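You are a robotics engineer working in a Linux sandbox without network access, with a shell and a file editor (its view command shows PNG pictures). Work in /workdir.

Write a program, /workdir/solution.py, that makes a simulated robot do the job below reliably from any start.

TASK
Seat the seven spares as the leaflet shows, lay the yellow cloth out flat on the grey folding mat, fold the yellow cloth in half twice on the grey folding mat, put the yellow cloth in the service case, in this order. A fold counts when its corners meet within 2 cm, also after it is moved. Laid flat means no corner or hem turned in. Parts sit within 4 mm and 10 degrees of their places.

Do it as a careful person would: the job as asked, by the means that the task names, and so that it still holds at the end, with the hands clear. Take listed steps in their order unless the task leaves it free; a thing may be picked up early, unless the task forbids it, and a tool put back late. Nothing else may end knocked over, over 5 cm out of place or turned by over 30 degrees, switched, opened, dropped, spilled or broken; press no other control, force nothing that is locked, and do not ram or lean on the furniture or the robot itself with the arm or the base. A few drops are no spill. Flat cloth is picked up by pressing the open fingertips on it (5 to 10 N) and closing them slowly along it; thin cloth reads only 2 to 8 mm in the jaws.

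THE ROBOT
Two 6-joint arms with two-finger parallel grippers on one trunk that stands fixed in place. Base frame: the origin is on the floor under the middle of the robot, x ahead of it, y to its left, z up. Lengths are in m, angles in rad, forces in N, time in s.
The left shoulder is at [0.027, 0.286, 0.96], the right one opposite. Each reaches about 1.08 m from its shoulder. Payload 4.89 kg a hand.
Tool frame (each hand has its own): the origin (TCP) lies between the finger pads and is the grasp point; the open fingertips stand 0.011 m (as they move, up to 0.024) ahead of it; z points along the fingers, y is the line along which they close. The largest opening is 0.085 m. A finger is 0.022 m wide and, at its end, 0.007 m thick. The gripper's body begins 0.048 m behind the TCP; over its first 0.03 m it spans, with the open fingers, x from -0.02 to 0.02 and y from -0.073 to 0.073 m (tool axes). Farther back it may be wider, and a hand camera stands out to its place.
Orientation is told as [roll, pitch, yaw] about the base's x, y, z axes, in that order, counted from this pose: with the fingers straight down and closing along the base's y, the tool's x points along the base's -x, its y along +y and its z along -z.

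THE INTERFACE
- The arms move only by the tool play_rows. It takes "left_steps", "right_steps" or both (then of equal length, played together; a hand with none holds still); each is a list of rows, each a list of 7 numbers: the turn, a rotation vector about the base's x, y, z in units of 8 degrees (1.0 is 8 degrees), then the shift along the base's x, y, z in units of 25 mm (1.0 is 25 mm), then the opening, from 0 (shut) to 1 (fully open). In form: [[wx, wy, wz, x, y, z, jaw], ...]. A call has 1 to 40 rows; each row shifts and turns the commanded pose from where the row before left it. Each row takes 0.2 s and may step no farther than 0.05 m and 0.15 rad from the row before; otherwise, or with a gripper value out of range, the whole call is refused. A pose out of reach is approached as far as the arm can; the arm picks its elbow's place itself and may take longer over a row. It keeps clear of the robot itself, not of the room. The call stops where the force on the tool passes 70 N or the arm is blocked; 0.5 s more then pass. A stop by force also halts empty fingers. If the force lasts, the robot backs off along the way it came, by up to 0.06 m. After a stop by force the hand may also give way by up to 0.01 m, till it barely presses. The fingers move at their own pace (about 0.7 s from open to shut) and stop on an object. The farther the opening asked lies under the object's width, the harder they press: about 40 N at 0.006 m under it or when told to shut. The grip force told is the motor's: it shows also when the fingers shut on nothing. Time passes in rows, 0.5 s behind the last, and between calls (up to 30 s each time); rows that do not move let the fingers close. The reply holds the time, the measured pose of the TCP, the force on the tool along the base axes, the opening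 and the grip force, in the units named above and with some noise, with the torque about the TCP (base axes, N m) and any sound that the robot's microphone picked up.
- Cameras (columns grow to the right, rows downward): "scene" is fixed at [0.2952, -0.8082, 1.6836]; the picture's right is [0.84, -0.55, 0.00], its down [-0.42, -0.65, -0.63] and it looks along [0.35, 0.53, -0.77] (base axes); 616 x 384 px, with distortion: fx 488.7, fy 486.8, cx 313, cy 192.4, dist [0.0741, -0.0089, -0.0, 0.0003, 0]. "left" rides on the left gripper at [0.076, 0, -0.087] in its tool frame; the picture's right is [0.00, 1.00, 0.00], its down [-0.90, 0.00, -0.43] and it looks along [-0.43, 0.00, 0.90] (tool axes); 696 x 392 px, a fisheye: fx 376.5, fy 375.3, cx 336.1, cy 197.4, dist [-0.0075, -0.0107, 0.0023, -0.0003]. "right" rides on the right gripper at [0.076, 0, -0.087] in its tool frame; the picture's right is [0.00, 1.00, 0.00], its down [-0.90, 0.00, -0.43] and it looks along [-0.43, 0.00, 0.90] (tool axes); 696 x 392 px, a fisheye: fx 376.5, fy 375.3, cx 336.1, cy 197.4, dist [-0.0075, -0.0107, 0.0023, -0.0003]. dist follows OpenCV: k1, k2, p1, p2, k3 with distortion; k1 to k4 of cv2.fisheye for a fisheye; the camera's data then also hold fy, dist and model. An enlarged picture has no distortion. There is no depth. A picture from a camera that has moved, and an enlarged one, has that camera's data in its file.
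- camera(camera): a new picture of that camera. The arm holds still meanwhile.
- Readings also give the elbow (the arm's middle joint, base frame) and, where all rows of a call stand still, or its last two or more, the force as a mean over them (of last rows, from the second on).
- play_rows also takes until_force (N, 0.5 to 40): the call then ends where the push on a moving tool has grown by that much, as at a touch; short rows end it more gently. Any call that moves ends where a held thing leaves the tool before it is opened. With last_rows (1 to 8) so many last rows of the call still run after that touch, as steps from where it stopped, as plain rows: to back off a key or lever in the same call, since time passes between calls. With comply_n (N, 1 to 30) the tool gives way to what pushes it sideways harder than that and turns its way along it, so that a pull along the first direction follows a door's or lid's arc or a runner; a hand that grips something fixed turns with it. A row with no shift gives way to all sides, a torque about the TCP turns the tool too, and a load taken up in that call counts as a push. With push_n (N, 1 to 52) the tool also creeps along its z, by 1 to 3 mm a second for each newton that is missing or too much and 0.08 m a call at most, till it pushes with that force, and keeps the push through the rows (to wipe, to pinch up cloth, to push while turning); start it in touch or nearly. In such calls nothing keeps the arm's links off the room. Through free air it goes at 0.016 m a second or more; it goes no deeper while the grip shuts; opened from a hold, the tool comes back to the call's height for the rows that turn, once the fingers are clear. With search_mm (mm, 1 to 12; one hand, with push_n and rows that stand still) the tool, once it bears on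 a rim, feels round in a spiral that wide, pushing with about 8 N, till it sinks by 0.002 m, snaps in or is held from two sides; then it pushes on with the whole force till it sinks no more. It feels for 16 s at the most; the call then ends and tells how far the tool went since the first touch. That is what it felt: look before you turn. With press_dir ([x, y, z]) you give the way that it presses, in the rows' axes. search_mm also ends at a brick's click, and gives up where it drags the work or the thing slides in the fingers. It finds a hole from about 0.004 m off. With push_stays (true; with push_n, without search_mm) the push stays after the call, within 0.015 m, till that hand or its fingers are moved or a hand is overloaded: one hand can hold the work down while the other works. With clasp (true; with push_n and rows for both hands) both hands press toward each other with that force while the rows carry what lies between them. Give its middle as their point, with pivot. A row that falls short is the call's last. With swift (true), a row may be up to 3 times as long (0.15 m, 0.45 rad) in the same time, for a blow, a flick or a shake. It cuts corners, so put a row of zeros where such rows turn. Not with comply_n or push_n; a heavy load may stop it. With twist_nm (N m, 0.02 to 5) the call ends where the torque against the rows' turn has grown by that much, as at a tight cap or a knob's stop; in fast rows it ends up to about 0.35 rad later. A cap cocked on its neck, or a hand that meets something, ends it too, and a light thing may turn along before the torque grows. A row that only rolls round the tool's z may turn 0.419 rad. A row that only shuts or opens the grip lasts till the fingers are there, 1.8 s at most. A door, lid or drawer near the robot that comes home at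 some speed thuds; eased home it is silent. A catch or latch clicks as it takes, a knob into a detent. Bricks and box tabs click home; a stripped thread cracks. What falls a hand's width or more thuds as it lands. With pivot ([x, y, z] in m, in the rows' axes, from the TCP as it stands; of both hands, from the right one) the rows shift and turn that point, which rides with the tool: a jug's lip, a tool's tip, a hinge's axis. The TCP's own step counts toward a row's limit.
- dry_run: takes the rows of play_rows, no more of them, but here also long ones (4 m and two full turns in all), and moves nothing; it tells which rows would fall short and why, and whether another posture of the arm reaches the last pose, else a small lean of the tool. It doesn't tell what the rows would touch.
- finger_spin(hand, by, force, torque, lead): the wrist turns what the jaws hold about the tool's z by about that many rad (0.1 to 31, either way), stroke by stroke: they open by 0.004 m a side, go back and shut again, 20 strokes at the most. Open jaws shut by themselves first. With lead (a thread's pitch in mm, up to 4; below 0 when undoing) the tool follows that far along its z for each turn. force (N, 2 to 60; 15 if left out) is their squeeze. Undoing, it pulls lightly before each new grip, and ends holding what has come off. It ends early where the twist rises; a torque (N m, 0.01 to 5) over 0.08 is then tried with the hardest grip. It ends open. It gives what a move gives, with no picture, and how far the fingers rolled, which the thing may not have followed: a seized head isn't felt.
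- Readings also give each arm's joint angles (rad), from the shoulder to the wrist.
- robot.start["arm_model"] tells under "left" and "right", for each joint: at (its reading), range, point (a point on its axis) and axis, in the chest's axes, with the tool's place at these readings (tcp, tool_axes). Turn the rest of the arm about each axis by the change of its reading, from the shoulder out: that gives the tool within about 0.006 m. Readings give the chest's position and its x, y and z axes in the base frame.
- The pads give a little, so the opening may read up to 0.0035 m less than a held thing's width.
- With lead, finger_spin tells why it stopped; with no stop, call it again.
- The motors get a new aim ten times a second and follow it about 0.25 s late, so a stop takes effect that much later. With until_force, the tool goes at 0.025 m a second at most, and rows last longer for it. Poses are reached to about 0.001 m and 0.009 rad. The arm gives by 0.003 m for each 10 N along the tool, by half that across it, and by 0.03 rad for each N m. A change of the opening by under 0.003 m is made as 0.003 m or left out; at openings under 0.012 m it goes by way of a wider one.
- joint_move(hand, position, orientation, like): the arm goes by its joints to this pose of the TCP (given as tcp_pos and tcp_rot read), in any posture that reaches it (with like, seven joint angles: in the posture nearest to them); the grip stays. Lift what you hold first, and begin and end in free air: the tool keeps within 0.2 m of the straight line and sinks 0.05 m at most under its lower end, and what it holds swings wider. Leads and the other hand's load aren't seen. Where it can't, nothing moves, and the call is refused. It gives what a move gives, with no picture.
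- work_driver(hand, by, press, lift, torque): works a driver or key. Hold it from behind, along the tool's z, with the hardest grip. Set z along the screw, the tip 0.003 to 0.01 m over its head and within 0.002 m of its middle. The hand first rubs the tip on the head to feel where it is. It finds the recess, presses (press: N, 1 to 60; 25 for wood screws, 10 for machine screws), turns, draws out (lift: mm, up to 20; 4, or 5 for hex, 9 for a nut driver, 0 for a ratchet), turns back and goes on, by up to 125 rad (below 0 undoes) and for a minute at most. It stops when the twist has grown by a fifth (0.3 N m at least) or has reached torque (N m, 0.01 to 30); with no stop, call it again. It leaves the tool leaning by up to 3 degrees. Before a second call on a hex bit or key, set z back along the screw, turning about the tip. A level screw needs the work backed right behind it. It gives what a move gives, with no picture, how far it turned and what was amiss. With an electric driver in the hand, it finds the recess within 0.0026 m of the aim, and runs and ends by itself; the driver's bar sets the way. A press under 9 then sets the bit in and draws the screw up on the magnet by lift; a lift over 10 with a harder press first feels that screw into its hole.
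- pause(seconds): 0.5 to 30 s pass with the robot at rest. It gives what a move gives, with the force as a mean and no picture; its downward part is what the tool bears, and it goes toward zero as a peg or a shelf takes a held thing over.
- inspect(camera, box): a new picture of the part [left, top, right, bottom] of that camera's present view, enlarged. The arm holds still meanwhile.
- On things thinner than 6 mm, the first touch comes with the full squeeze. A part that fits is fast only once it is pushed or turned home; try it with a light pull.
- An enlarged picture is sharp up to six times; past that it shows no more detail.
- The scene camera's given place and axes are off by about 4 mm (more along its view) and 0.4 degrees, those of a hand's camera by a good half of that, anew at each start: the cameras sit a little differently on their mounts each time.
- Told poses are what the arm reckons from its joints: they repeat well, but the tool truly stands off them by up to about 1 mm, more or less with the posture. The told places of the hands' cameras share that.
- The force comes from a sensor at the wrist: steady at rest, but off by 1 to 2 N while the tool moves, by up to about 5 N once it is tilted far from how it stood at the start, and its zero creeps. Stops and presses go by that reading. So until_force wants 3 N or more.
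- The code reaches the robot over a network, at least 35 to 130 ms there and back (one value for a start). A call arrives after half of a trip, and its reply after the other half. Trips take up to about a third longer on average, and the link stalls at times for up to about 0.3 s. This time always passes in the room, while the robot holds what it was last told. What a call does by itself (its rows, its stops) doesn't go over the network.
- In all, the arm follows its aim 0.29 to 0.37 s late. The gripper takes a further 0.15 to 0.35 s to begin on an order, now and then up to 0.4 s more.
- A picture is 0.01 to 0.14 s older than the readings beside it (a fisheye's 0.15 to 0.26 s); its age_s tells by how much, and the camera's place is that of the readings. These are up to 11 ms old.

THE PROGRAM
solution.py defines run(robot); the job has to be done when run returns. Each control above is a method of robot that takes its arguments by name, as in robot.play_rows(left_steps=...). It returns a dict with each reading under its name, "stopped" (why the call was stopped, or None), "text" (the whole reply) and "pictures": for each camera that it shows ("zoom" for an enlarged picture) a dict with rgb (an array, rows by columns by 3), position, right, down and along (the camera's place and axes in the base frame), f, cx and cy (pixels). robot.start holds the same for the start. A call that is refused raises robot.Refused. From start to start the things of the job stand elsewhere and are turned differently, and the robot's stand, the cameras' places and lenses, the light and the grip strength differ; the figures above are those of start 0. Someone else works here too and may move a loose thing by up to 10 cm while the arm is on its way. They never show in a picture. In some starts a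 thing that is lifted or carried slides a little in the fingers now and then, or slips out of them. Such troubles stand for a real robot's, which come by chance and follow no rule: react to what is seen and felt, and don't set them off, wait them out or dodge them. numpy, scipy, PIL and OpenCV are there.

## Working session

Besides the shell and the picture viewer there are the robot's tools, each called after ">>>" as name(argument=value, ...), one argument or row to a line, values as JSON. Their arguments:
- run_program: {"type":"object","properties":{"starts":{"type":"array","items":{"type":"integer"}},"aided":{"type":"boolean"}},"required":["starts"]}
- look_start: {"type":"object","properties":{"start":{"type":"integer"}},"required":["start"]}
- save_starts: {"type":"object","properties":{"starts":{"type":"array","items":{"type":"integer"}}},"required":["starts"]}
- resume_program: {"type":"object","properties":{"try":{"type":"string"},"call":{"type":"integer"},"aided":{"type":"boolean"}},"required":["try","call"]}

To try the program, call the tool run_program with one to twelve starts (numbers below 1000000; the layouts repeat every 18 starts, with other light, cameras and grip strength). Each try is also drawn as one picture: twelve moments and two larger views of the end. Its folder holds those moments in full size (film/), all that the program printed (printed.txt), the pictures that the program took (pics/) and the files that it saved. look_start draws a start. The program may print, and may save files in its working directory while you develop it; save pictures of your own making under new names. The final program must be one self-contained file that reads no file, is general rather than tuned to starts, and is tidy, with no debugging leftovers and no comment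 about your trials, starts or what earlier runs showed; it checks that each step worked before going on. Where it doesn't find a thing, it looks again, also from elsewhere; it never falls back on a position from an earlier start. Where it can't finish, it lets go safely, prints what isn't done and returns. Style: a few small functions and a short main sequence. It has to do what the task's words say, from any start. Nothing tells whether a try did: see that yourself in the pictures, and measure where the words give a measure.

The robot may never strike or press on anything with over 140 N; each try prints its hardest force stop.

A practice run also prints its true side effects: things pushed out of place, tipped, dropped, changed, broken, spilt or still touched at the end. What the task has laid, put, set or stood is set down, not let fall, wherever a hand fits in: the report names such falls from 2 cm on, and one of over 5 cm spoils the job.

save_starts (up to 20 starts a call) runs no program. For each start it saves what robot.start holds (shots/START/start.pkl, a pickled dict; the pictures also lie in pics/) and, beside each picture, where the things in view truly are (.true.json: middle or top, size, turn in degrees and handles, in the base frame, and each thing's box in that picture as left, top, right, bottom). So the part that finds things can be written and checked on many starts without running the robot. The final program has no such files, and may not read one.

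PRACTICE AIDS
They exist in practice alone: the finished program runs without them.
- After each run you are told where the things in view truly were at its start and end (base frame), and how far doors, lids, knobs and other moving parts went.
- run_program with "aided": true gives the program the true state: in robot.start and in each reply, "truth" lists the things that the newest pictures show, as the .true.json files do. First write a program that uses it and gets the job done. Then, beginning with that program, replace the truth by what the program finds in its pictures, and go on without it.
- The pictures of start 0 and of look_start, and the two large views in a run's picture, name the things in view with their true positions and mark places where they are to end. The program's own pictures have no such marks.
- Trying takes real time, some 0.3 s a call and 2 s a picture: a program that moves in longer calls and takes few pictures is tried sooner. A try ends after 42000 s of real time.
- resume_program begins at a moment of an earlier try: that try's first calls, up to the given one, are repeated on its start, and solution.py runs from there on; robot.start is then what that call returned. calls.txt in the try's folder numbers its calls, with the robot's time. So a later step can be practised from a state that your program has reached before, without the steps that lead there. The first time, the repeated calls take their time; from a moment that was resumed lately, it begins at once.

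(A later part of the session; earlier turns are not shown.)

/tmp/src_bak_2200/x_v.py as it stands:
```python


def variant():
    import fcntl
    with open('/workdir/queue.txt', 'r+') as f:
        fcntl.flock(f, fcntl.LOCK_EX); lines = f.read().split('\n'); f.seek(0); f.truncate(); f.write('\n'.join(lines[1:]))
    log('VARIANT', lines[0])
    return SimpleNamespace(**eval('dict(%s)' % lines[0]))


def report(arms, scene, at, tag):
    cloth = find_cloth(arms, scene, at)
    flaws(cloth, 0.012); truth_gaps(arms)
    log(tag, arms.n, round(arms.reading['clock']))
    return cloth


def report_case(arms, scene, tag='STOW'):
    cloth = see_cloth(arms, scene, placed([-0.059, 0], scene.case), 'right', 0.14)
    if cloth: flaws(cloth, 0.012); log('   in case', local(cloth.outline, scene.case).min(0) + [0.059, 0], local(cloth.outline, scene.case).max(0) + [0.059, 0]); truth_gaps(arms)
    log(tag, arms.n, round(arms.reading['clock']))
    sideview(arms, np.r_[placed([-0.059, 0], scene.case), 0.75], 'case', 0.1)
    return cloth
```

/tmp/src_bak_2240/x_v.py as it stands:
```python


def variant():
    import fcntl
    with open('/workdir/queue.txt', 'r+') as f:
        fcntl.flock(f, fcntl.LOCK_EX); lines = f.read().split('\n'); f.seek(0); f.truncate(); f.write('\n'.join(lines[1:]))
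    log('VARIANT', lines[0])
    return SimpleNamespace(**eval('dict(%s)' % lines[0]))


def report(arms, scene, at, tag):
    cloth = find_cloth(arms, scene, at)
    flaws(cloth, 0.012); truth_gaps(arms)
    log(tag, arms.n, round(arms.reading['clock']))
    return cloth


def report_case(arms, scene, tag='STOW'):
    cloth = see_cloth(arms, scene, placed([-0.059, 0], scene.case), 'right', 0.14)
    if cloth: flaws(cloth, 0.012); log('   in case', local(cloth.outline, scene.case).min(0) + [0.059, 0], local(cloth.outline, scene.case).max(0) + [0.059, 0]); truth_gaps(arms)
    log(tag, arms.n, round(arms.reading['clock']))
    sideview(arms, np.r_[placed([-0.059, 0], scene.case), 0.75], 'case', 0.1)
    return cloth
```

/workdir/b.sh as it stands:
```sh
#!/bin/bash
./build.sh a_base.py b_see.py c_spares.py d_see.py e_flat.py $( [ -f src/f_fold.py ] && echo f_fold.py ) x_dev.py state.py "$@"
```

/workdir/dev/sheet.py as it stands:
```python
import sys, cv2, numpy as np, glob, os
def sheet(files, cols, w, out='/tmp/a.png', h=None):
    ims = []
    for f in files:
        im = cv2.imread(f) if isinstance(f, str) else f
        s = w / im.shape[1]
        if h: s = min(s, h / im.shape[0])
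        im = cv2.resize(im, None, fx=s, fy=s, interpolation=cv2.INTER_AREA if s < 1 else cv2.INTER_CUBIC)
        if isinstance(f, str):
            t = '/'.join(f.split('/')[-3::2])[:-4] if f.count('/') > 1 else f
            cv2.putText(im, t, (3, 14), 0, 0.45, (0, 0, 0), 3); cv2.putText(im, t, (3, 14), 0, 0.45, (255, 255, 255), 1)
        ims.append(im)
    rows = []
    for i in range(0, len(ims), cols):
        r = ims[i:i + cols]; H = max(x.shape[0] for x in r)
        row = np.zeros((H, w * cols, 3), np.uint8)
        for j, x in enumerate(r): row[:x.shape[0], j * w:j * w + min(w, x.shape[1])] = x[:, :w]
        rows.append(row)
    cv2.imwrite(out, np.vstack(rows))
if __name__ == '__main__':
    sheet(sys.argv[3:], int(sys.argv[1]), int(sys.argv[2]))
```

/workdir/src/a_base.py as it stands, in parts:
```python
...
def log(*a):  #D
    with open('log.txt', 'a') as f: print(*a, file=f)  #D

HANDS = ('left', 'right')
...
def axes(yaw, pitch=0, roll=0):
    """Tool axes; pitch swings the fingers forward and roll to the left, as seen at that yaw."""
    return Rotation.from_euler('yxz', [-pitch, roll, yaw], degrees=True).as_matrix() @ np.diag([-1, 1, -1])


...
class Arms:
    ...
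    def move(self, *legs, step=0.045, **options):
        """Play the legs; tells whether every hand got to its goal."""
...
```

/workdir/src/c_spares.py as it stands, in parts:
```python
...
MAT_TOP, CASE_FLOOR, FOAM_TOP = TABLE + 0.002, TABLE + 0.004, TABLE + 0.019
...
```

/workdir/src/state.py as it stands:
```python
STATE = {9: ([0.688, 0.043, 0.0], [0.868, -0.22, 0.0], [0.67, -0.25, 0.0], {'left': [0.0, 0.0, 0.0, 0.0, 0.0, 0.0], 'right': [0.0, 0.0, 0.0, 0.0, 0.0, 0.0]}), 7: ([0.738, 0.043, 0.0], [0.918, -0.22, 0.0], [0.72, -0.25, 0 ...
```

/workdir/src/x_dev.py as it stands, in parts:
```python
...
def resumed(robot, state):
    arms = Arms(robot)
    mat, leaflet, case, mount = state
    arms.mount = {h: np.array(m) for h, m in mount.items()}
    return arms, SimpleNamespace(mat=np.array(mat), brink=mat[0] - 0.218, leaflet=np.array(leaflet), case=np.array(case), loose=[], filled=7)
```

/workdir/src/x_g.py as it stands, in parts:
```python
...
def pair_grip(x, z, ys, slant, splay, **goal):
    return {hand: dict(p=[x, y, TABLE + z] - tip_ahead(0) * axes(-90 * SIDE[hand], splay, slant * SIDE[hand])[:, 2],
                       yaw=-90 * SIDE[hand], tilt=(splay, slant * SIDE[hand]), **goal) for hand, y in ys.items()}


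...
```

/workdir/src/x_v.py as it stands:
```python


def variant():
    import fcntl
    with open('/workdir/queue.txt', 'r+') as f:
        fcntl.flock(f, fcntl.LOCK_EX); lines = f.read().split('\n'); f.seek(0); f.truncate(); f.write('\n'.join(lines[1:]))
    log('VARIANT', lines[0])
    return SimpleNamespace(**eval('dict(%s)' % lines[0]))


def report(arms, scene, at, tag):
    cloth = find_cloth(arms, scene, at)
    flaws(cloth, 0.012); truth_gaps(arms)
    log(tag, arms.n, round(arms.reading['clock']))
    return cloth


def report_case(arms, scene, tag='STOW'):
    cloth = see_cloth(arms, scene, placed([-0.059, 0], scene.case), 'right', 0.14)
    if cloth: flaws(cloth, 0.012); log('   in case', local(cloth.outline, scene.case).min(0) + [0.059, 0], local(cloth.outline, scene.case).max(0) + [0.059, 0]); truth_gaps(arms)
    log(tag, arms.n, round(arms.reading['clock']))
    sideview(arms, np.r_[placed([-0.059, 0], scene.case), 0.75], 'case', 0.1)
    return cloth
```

>>> resume_program(
  try="101_start61",
  call=191,
  aided=true,
)

```text
start 61: the program ran to its end; ended at 429 s after 36 calls; force stops 0; side effects: none; picture: runs/104_start61/film.png
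truly, at the start (base frame, m): oil bottle middle [0.706, -0.586, 0.782], turned 12.0 degrees; grease pot middle [0.834, -0.428, 0.762], turned 146.0 degrees; filter cartridge middle [0.678, -0.408, 0.764], turned -180.0 degrees; spare relay middle [0.714, -0.457, 0.762], turned 127.0 degrees; shock absorber middle [0.579, -0.393, 0.77], turned -14.0 degrees; suction cup middle [0.63, -0.455, 0.761], turned 70.0 degrees; suction cup middle [0.784, -0.562, 0.761], turned -161.0 degrees; yellow cloth middle [0.682, 0.306, 0.756], its own corners [[0.669, 0.399, 0.741], [0.664, 0.311, 0.741], [0.666, 0.165, 0.743], [0.779, 0.339, 0.741]], 31% lying open; grey folding mat top [0.738, 0.043, 0.742], turned -90.0 degrees; case top [0.661, -0.25, 0.744], turned -90.0 degrees; service case middle [0.72, -0.25, 0.752], turned -90.0 degrees
truly, at the end (base frame, m): oil bottle middle [0.706, -0.586, 0.782], turned 12.0 degrees; grease pot middle [0.834, -0.428, 0.762], turned 146.0 degrees; filter cartridge middle [0.678, -0.408, 0.764], turned -180.0 degrees; spare relay middle [0.714, -0.457, 0.762], turned 127.0 degrees; shock absorber middle [0.579, -0.393, 0.77], turned -14.0 degrees; suction cup middle [0.63, -0.455, 0.761], turned 70.0 degrees; suction cup middle [0.784, -0.562, 0.761], turned -161.0 degrees; yellow cloth middle [0.664, -0.245, 0.749], its own corners [[0.728, -0.187, 0.75], [0.725, -0.192, 0.751], [0.735, -0.181, 0.745], [0.726, -0.169, 0.745]], 27% lying open; grey folding mat top [0.738, 0.043, 0.742], turned -90.0 degrees; case top [0.661, -0.25, 0.744], turned -90.0 degrees; service case middle [0.72, -0.25, 0.752], turned -90.0 degrees; yellow plug middle [0.712, 0.714, 0.747], turned -90.0 degrees
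```

```bash
cd /workdir && for r in 103 104; do cut -c1-170 runs/${r}_start61/log.txt | grep -v "flaws\|side "; done; python3 dev/sheet.py 5 360 $(ls runs/10[34]_start61/sv_*.jpg | grep -v 005)
```

```text
VARIANT s=61, op='3', bite=0.06, thick=0.0078, end=0.03
   cloth 5 left area 0.26 0.27 [[0.781, -0.072, 0.746], [0.776, -0.068, 0.748], [0.773, -0.07, 0.743], [0.771, -0.071, 0.744]]
   GAPS [7, 2, 6, 10, 9, 7] 2d [6, 2, 4, 10, 8, 6] z [3. 5. 0. 1.] 0.27
START 5 364
   edge right [0.]
 12  380s(  29) shut     right p=[ 0.6862 -0.0045  0.7697] a=[-91.  -0.  17.] w=0.0092 F=[-1.1  1.5  5.7] g=30
 13  381s(  38) pinch    right p=[ 0.686  -0.0055  0.7761] a=[-91.  -0.  17.] w=0.0085 F=[ 0.4  0.4 -1.1] g=28
   snap 15 held 0.21 [[0.782, -0.072, 0.746], [0.777, -0.068, 0.748], [0.773, -0.07, 0.743], [0.772, -0.071, 0.744]]
 19  389s( 102) hung     right p=[0.66   0.0179 0.9171] a=[0. 0. 0.] w=0.0056 F=[ 0.5 -0.3 -0.6] g=19
 24  398s( 172) stowed   right p=[ 0.6598 -0.282   0.7782] a=[-0. -1. -0.] w=0.0056 F=[ 0.  -0.1  1.7] g=19
   cloth 29 right area 0.24 0.24 [[0.714, -0.188, 0.748], [0.714, -0.194, 0.751], [0.716, -0.195, 0.745], [0.716, -0.197, 0.747]]
   in case [-0.0804 -0.0804] [0.0738 0.0636]
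   GAPS [7, 3, 6, 9, 8, 5] 2d [6, 2, 2, 9, 7, 4] z [5. 8. 2. 4.] 0.24
STOW 29 404
VARIANT s=61, op='3', grip='spade', path=[(0.004,0.001),(0.012,0.014),(0.022,0.003)], end=0.042
   cloth 5 left area 0.26 0.27 [[0.781, -0.072, 0.746], [0.776, -0.068, 0.748], [0.773, -0.07, 0.743], [0.771, -0.071, 0.744]]
   GAPS [7, 2, 6, 10, 9, 7] 2d [6, 2, 4, 10, 8, 6] z [3. 5. 0. 1.] 0.27
START 5 364
   z0 -0.0010482322781408815
  9  375s(  12) down     right p=[ 0.6239 -0.0065  0.7756] a=[-91.  -0.  45.] w=0.0396 F=[ 0.7  0.9 -0.9] g=0
   snap 12 sp0 0.27 [[0.781, -0.072, 0.746], [0.776, -0.068, 0.748], [0.773, -0.07, 0.743], [0.771, -0.071, 0.744]]
   snap 15 sp1 0.25 [[0.781, -0.072, 0.746], [0.776, -0.068, 0.748], [0.773, -0.07, 0.743], [0.771, -0.071, 0.744]]
   snap 18 sp2 0.24 [[0.781, -0.072, 0.746], [0.777, -0.068, 0.748], [0.773, -0.07, 0.743], [0.772, -0.071, 0.744]]
 19  405s( 140) spade    right p=[ 0.6592 -0.0072  0.778 ] a=[-90.   0.  45.] w=0.0041 F=[ 1.9  0.6 -0.8] g=6
   snap 21 held 0.23 [[0.781, -0.072, 0.746], [0.776, -0.069, 0.748], [0.773, -0.07, 0.743], [0.772, -0.071, 0.744]]
 25  414s( 183) hung     right p=[0.6602 0.0072 0.9167] a=[ 0. -0. -0.] w=0.0037 F=[ 0.   0.4 -0.5] g=5
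 30  422s( 217) stowed   right p=[ 0.6607 -0.2935  0.7793] a=[ 0.  0. -0.] w=0.0044 F=[ 0.1 -1.2  2.9] g=8
   cloth 35 right area 0.28 0.27 [[0.728, -0.187, 0.75], [0.725, -0.192, 0.751], [0.735, -0.181, 0.745], [0.726, -0.169, 0.745]]
   in case [-0.069  -0.0684] [0.0774 0.0828]
   GAPS [6, 15, 16, 19, 10, 24] 2d [6, 15, 15, 18, 9, 23] z [7. 8. 2. 2.] 0.27
STOW 35 429
```

View /tmp/a.png

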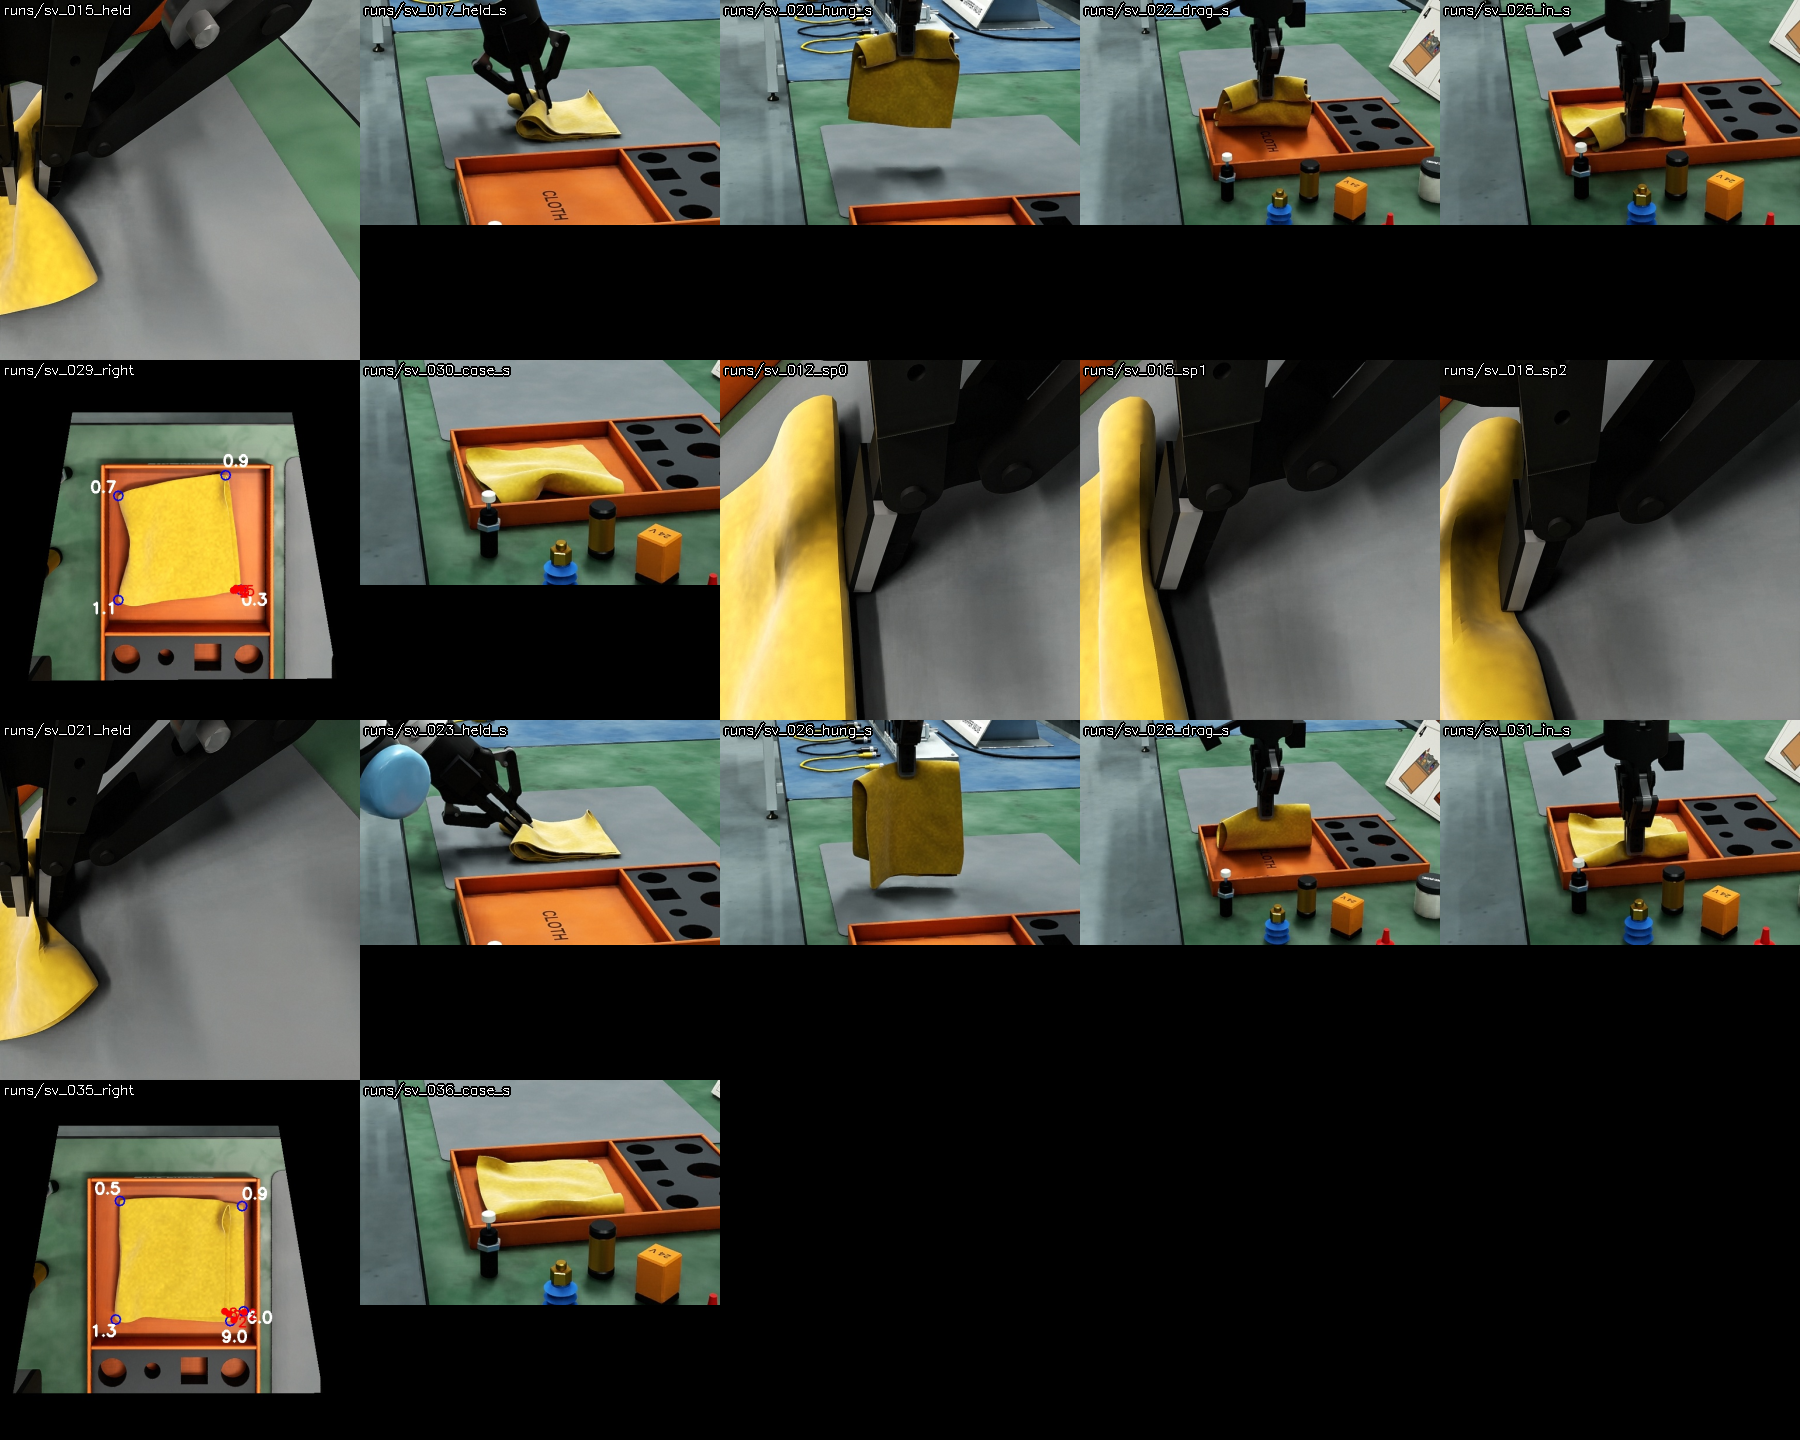

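```bash
cd /workdir && cat > src/m_g2.py <<'EOF'


def run(robot):
    try:
        arms, scene = resumed(robot, STATE[61])
        arms.move({'left': dict(p=[0.5, 0.25, 0.95], yaw=-90), 'right': dict(p=[0.45, -0.5, 1.0], yaw=90)})
        def ok(hand, b, y, z, sl, sp):
            rows, _ = arms.rows([pair_grip(b + 0.05, 0.15, {hand: y}, 0, sp), pair_grip(b - 0.025, z, {hand: y}, sl, sp)], 0.045)
            return 'every row' in robot.dry_run(**{hand + '_steps': rows[hand]})['text']
        def best(hand, b, y, z, sp):
            lo, hi = -5, 60
            while hi - lo > 2:
                mid = (lo + hi) / 2
                lo, hi = (mid, hi) if ok(hand, b, y, z, mid, sp) else (lo, mid)
            return round(lo)
        for hand in HANDS:
            if hand == 'right': arms.move({'left': dict(p=[0.45, 0.55, 1.0], yaw=-90), 'right': dict(p=[0.5, -0.05, 0.95], yaw=90)})
            for b in 0.27, 0.42:
                for z in 0.0, 0.04:
                    for sp in (-25, 0, 25):
                        log(hand, b, z, sp, [(y, best(hand, b, y, z, sp)) for y in ((0.1, 0.17, 0.24, 0.31) if hand == 'left' else (-0.02, 0.05, 0.12))])
    except Exception:
        import traceback; log(traceback.format_exc()); print('BUG')
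EOF
./b.sh x_v.py x_g.py m_g2.py
```

```text
1818 solution.py
```

>>> resume_program(
  try="101_start61",
  call=191,
)

```text
start 61: the program ran to its end; ended at 422 s after 508 calls; force stops 0; side effects: none; picture: runs/105_start61/film.png
truly, at the start (base frame, m): oil bottle middle [0.706, -0.586, 0.782], turned 12.0 degrees; grease pot middle [0.834, -0.428, 0.762], turned 146.0 degrees; filter cartridge middle [0.678, -0.408, 0.764], turned -180.0 degrees; spare relay middle [0.714, -0.457, 0.762], turned 127.0 degrees; shock absorber middle [0.579, -0.393, 0.77], turned -14.0 degrees; suction cup middle [0.63, -0.455, 0.761], turned 70.0 degrees; suction cup middle [0.784, -0.562, 0.761], turned -161.0 degrees; yellow cloth middle [0.682, 0.306, 0.756], its own corners [[0.669, 0.399, 0.741], [0.664, 0.311, 0.741], [0.666, 0.165, 0.743], [0.779, 0.339, 0.741]], 31% lying open; grey folding mat top [0.738, 0.043, 0.742], turned -90.0 degrees; case top [0.661, -0.25, 0.744], turned -90.0 degrees; service case middle [0.72, -0.25, 0.752], turned -90.0 degrees
truly, at the end (base frame, m): oil bottle middle [0.706, -0.586, 0.782], turned 12.0 degrees; grease pot middle [0.834, -0.428, 0.762], turned 146.0 degrees; filter cartridge middle [0.678, -0.408, 0.764], turned -180.0 degrees; spare relay middle [0.714, -0.457, 0.762], turned 127.0 degrees; shock absorber middle [0.579, -0.393, 0.77], turned -14.0 degrees; suction cup middle [0.63, -0.455, 0.761], turned 70.0 degrees; suction cup middle [0.784, -0.562, 0.761], turned -161.0 degrees; yellow cloth middle [0.71, -0.007, 0.747], its own corners [[0.781, -0.072, 0.746], [0.776, -0.068, 0.748], [0.773, -0.07, 0.743], [0.771, -0.071, 0.744]], 27% lying open; grey folding mat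 top [0.738, 0.043, 0.742], turned -90.0 degrees; case top [0.661, -0.25, 0.744], turned -90.0 degrees; service case middle [0.72, -0.25, 0.752], turned -90.0 degrees; yellow plug middle [0.712, 0.714, 0.747], turned -90.0 degrees
```

```bash
cd /workdir && cat $(ls -d runs/1* | tail -1)/log.txt
```

```text
left 0.27 0.0 -25 [(0.1, 8), (0.17, 8), (0.24, 8), (0.31, 5)]
left 0.27 0.0 0 [(0.1, 8), (0.17, 8), (0.24, -4), (0.31, -5)]
left 0.27 0.0 25 [(0.1, -2), (0.17, -5), (0.24, -5), (0.31, -5)]
left 0.27 0.04 -25 [(0.1, 22), (0.17, 22), (0.24, 21), (0.31, 8)]
left 0.27 0.04 0 [(0.1, 29), (0.17, 17), (0.24, -1), (0.31, -5)]
left 0.27 0.04 25 [(0.1, 1), (0.17, -5), (0.24, -5), (0.31, -5)]
left 0.42 0.0 -25 [(0.1, 59), (0.17, 56), (0.24, 50), (0.31, 45)]
left 0.42 0.0 0 [(0.1, 48), (0.17, 47), (0.24, 34), (0.31, 16)]
left 0.42 0.0 25 [(0.1, 39), (0.17, 28), (0.24, 14), (0.31, 13)]
left 0.42 0.04 -25 [(0.1, 59), (0.17, 59), (0.24, 59), (0.31, 50)]
left 0.42 0.04 0 [(0.1, 56), (0.17, 55), (0.24, 30), (0.31, 18)]
left 0.42 0.04 25 [(0.1, 49), (0.17, 23), (0.24, 16), (0.31, 15)]
right 0.27 0.0 -25 [(-0.02, 14), (0.05, 14), (0.12, 0)]
right 0.27 0.0 0 [(-0.02, 15), (0.05, 15), (0.12, 15)]
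right 0.27 0.0 25 [(-0.02, 14), (0.05, 14), (0.12, 14)]
right 0.27 0.04 -25 [(-0.02, 31), (0.05, 31), (0.12, 1)]
right 0.27 0.04 0 [(-0.02, 32), (0.05, 32), (0.12, 32)]
right 0.27 0.04 25 [(-0.02, 31), (0.05, 31), (0.12, 31)]
right 0.42 0.0 -25 [(-0.02, 59), (0.05, 59), (0.12, 34)]
right 0.42 0.0 0 [(-0.02, 50), (0.05, 51), (0.12, 52)]
right 0.42 0.0 25 [(-0.02, 40), (0.05, 41), (0.12, 41)]
right 0.42 0.04 -25 [(-0.02, 59), (0.05, 59), (0.12, 34)]
right 0.42 0.04 0 [(-0.02, 57), (0.05, 59), (0.12, 59)]
right 0.42 0.04 25 [(-0.02, 49), (0.05, 49), (0.12, 50)]
```

```bash
cd /workdir && ls runs/098_start73/sv_*.jpg | xargs -n1 basename | tr '\n' ' '; echo; ls runs/098_start74/sv_*.jpg | xargs -n1 basename | tr '\n' ' '; python3 dev/sheet.py 6 300 $(ls runs/098_start73/sv_*.jpg | awk -F'sv_' '{n=substr($2,1,3)+0; if (n>=160 && n<=275) print}') $(ls runs/098_start74/sv_*.jpg | awk -F'sv_' '{n=substr($2,1,3)+0; if (n>=70 && n<=215) print}')
```

```text
sv_051_left.jpg sv_063_right.jpg sv_071_left.jpg sv_083_right.jpg sv_091_left.jpg sv_106_right.jpg sv_114_left.jpg sv_126_right.jpg sv_134_left.jpg sv_146_right.jpg sv_164_left.jpg sv_177_faces.jpg sv_179_faces.jpg sv_187_left.jpg sv_199_left.jpg sv_211_left.jpg sv_224_faces.jpg sv_226_faces.jpg sv_241_faces.jpg sv_243_faces.jpg sv_258_faces.jpg sv_260_faces.jpg sv_266_left.jpg sv_292_left.jpg sv_317_left.jpg sv_333_left.jpg sv_349_left.jpg sv_362_faces.jpg sv_364_faces.jpg 
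sv_051_left.jpg sv_063_right.jpg sv_081_left.jpg sv_102_faces.jpg sv_104_faces.jpg sv_112_left.jpg sv_123_left.jpg sv_133_left.jpg sv_143_left.jpg sv_172_faces.jpg sv_174_faces.jpg sv_182_left.jpg sv_189_left.jpg sv_224_left.jpg sv_260_left.jpg sv_280_left.jpg sv_301_faces.jpg sv_303_faces.jpg sv_311_left.jpg sv_324_left.jpg sv_348_faces.jpg sv_350_faces.jpg 
```

View /tmp/a.png

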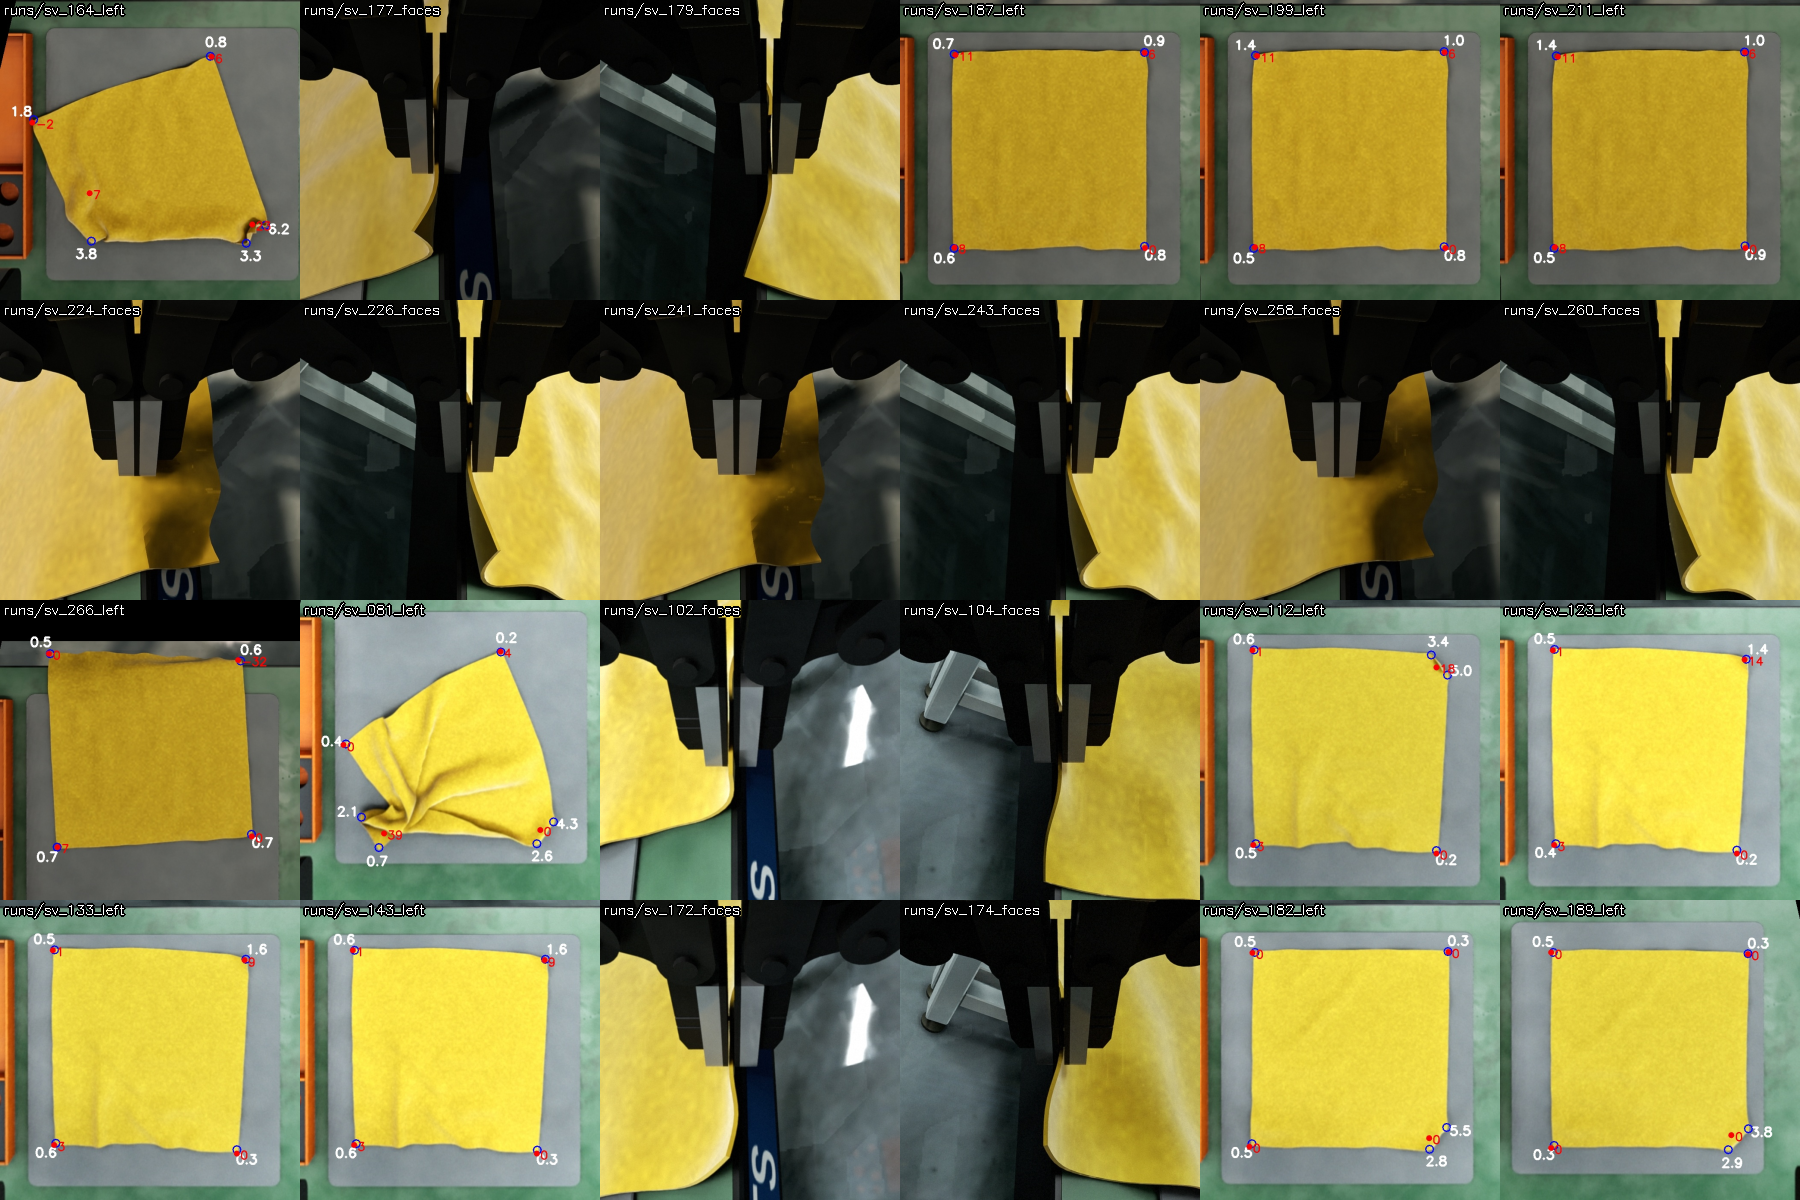

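```bash
cd /workdir && cat > src/m_g2.py <<'EOF'


def run(robot):
    try:
        arms, scene = resumed(robot, STATE[61])
        mats = {0:(0.688,-0.007),1:(0.788,0.143),2:(0.638,0.143),3:(0.788,0.093),8:(0.788,-0.007),13:(0.738,0.193),14:(0.688,0.193),17:(0.488,0.143)}
        def test(*legs):
            rows, _ = arms.rows(legs, 0.12)
            t = robot.dry_run(**{h + '_steps': rows[h] for h in rows})['text']
            return 'ok' if 'every row' in t else t.replace('hand would fall short', '').replace('\n', ' | ')[:150]
        def pose(x, y, z, slant, pitch):
            return dict(p=np.r_[x, y, MAT_TOP + z] - axes(0, pitch, -slant)[:, 2] * 0.0245, yaw=0, tilt=(pitch, -slant))
        arms.move({'left': dict(p=[0.75, 0.15, 0.95], yaw=0), 'right': dict(p=[0.48, 0.1, 0.95], yaw=0)})
        for k, (mx, my) in mats.items():
            b = mx - 0.218
            for c in 0.016, -0.03:
                for pitch in 0, 10:
                    both = lambda i, z, s: dict(left=pose(b + 0.247, my + c - i, z, s, pitch), right=pose(b - 0.007, my + c - i, z, s, pitch))
                    log(k, c, pitch, test(both(0.195, 0.15, 25), both(0.023, 0.014, 45), both(-0.014, 0.05, 45)))
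        arms.move({'left': dict(p=[0.55, 0.2, 0.95], yaw=-90), 'right': dict(p=[0.55, -0.1, 0.95], yaw=90)})
        for k, (mx, my) in mats.items():
            b = mx - 0.218
            def g(x, z, ys, sl, sp, **kw): return {h: pair_grip(x, z, {h: ys[h]}, sl, sp[h], **kw)[h] for h in HANDS}
            for name, ys, sps in [('fold', dict(left=my + 0.016 - 0.022, right=my + 0.016 - 0.122), [(20, 20), (10, 25), (0, 30)]), ('flip', dict(left=my + 0.107, right=my - 0.127), [(0, 0), (-15, 15), (-25, 15)])]:
                for sp in sps:
                    sp = dict(zip(HANDS, sp))
                    res = next((sl for sl in range(45, -1, -5) if test(g(b + 0.05, 0.15, ys, 0, sp), g(b - 0.025, 0.04, ys, sl, sp), g(b - 0.025, -0.004, ys, sl, sp, w=0.05)) == 'ok'), None)
                    far = next((sl for sl in range(-20, 50, 5) if test(g(b + (0.235 if name == 'fold' else 0.34), 0.04, ys, sl, sp)) == 'ok'), None)
                    log(k, name, sp, res, 'far', far)
    except Exception:
        import traceback; log(traceback.format_exc()); print('BUG')
EOF
./b.sh x_v.py x_g.py m_g2.py
```

```text
1826 solution.py
```

>>> resume_program(
  try="101_start61",
  call=191,
)

```text
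start 61: the program ran to its end; ended at 397 s after 264 calls; force stops 0; side effects: none; picture: runs/106_start61/film.png
truly, at the start (base frame, m): oil bottle middle [0.706, -0.586, 0.782], turned 12.0 degrees; grease pot middle [0.834, -0.428, 0.762], turned 146.0 degrees; filter cartridge middle [0.678, -0.408, 0.764], turned -180.0 degrees; spare relay middle [0.714, -0.457, 0.762], turned 127.0 degrees; shock absorber middle [0.579, -0.393, 0.77], turned -14.0 degrees; suction cup middle [0.63, -0.455, 0.761], turned 70.0 degrees; suction cup middle [0.784, -0.562, 0.761], turned -161.0 degrees; yellow cloth middle [0.682, 0.306, 0.756], its own corners [[0.669, 0.399, 0.741], [0.664, 0.311, 0.741], [0.666, 0.165, 0.743], [0.779, 0.339, 0.741]], 31% lying open; grey folding mat top [0.738, 0.043, 0.742], turned -90.0 degrees; case top [0.661, -0.25, 0.744], turned -90.0 degrees; service case middle [0.72, -0.25, 0.752], turned -90.0 degrees
truly, at the end (base frame, m): oil bottle middle [0.706, -0.586, 0.782], turned 12.0 degrees; grease pot middle [0.834, -0.428, 0.762], turned 146.0 degrees; filter cartridge middle [0.678, -0.408, 0.764], turned -180.0 degrees; spare relay middle [0.714, -0.457, 0.762], turned 127.0 degrees; shock absorber middle [0.579, -0.393, 0.77], turned -14.0 degrees; suction cup middle [0.63, -0.455, 0.761], turned 70.0 degrees; suction cup middle [0.784, -0.562, 0.761], turned -161.0 degrees; yellow cloth middle [0.71, -0.007, 0.747], its own corners [[0.781, -0.072, 0.746], [0.776, -0.068, 0.748], [0.773, -0.07, 0.743], [0.771, -0.071, 0.744]], 27% lying open; grey folding mat top [0.738, 0.043, 0.742], turned -90.0 degrees; case top [0.661, -0.25, 0.744], turned -90.0 degrees; service case middle [0.72,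 -0.25, 0.752], turned -90.0 degrees
```

```bash
cd /workdir && cat $(ls -d runs/1* | tail -1)/log.txt
```

```text
0 0.016 0 ok
0 0.016 10 ok
0 -0.03 0 ok
0 -0.03 10 ok
1 0.016 0 right : row 8 (row 8: joint 3 at its end (1 is at the shoulder); short by 0.036 m and 0.0 rad; no clear posture reaches the last pose from here; it do
1 0.016 10 ok
1 -0.03 0 ok
1 -0.03 10 ok
2 0.016 0 ok
2 0.016 10 ok
2 -0.03 0 ok
2 -0.03 10 ok
3 0.016 0 ok
3 0.016 10 ok
3 -0.03 0 ok
3 -0.03 10 ok
8 0.016 0 ok
8 0.016 10 ok
8 -0.03 0 left : row 4 (row 4: joint 3 at its end (1 is at the shoulder); short by 0.032 m and 0.035 rad; another posture of the arm reaches the last pose)
8 -0.03 10 ok
13 0.016 0 right : row 7, 8 (row 7: joint 3 at its end (1 is at the shoulder); short by 0.009 m and 0.017 rad; no clear posture reaches the last pose from here; 
13 0.016 10 right : row 8 (row 8: joint 3 at its end (1 is at the shoulder); short by 0.019 m and 0.0 rad; no clear posture reaches the last pose from here; it do
13 -0.03 0 right : row 8 (row 8: joint 3 at its end (1 is at the shoulder); short by 0.004 m and 0.0 rad; no clear posture reaches the last pose from here; it do
13 -0.03 10 ok
14 0.016 0 right : row 8 (row 8: joint 3 at its end (1 is at the shoulder); short by 0.031 m and 0.0 rad; no clear posture reaches the last pose from here; it do
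14 0.016 10 ok
14 -0.03 0 ok
14 -0.03 10 ok
17 0.016 0 ok
17 0.016 10 left : row 7, 8 (row 7: the arm would meet the other arm; short by 0.036 m and 0.052 rad; another posture of the arm reaches the last pose) | right : 
17 -0.03 0 ok
17 -0.03 10 left : row 8 (row 8: the arm would meet the other arm; short by 0.036 m and 0.0 rad; another posture of the arm reaches the last pose) | right : row 8
0 fold {'left': 20, 'right': 20} 45 far -20
0 fold {'left': 10, 'right': 25} 40 far -20
0 fold {'left': 0, 'right': 30} 40 far -20
0 flip {'left': 0, 'right': 0} 45 far -20
0 flip {'left': -15, 'right': 15} 45 far -15
0 flip {'left': -25, 'right': 15} 45 far -10
1 fold {'left': 20, 'right': 20} 45 far -20
1 fold {'left': 10, 'right': 25} 45 far -20
1 fold {'left': 0, 'right': 30} 45 far -20
1 flip {'left': 0, 'right': 0} 45 far 10
1 flip {'left': -15, 'right': 15} 45 far 0
1 flip {'left': -25, 'right': 15} 45 far 0
2 fold {'left': 20, 'right': 20} 35 far -20
2 fold {'left': 10, 'right': 25} 35 far -20
2 fold {'left': 0, 'right': 30} 35 far -20
2 flip {'left': 0, 'right': 0} 25 far -20
2 flip {'left': -15, 'right': 15} 40 far -20
2 flip {'left': -25, 'right': 15} 40 far -20
3 fold {'left': 20, 'right': 20} 45 far -20
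3 fold {'left': 10, 'right': 25} 45 far -20
3 fold {'left': 0, 'right': 30} 45 far -20
3 flip {'left': 0, 'right': 0} 45 far 5
3 flip {'left': -15, 'right': 15} 45 far 0
3 flip {'left': -25, 'right': 15} 45 far 0
8 fold {'left': 20, 'right': 20} 45 far -20
8 fold {'left': 10, 'right': 25} 45 far -20
8 fold {'left': 0, 'right': 30} 45 far -10
8 flip {'left': 0, 'right': 0} 45 far 0
8 flip {'left': -15, 'right': 15} 45 far 5
8 flip {'left': -25, 'right': 15} 45 far 10
13 fold {'left': 20, 'right': 20} 45 far -20
13 fold {'left': 10, 'right': 25} 45 far -20
13 fold {'left': 0, 'right': 30} 45 far -20
13 flip {'left': 0, 'right': 0} 45 far 5
13 flip {'left': -15, 'right': 15} 45 far -5
13 flip {'left': -25, 'right': 15} 45 far -5
14 fold {'left': 20, 'right': 20} 35 far -20
14 fold {'left': 10, 'right': 25} 45 far -20
14 fold {'left': 0, 'right': 30} 45 far -20
14 flip {'left': 0, 'right': 0} 30 far -5
14 flip {'left': -15, 'right': 15} 45 far -15
14 flip {'left': -25, 'right': 15} 45 far -15
17 fold {'left': 20, 'right': 20} None far -20
17 fold {'left': 10, 'right': 25} 5 far -20
17 fold {'left': 0, 'right': 30} 5 far -20
17 flip {'left': 0, 'right': 0} None far -20
17 flip {'left': -15, 'right': 15} 5 far -20
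17 flip {'left': -25, 'right': 15} 5 far -20
```

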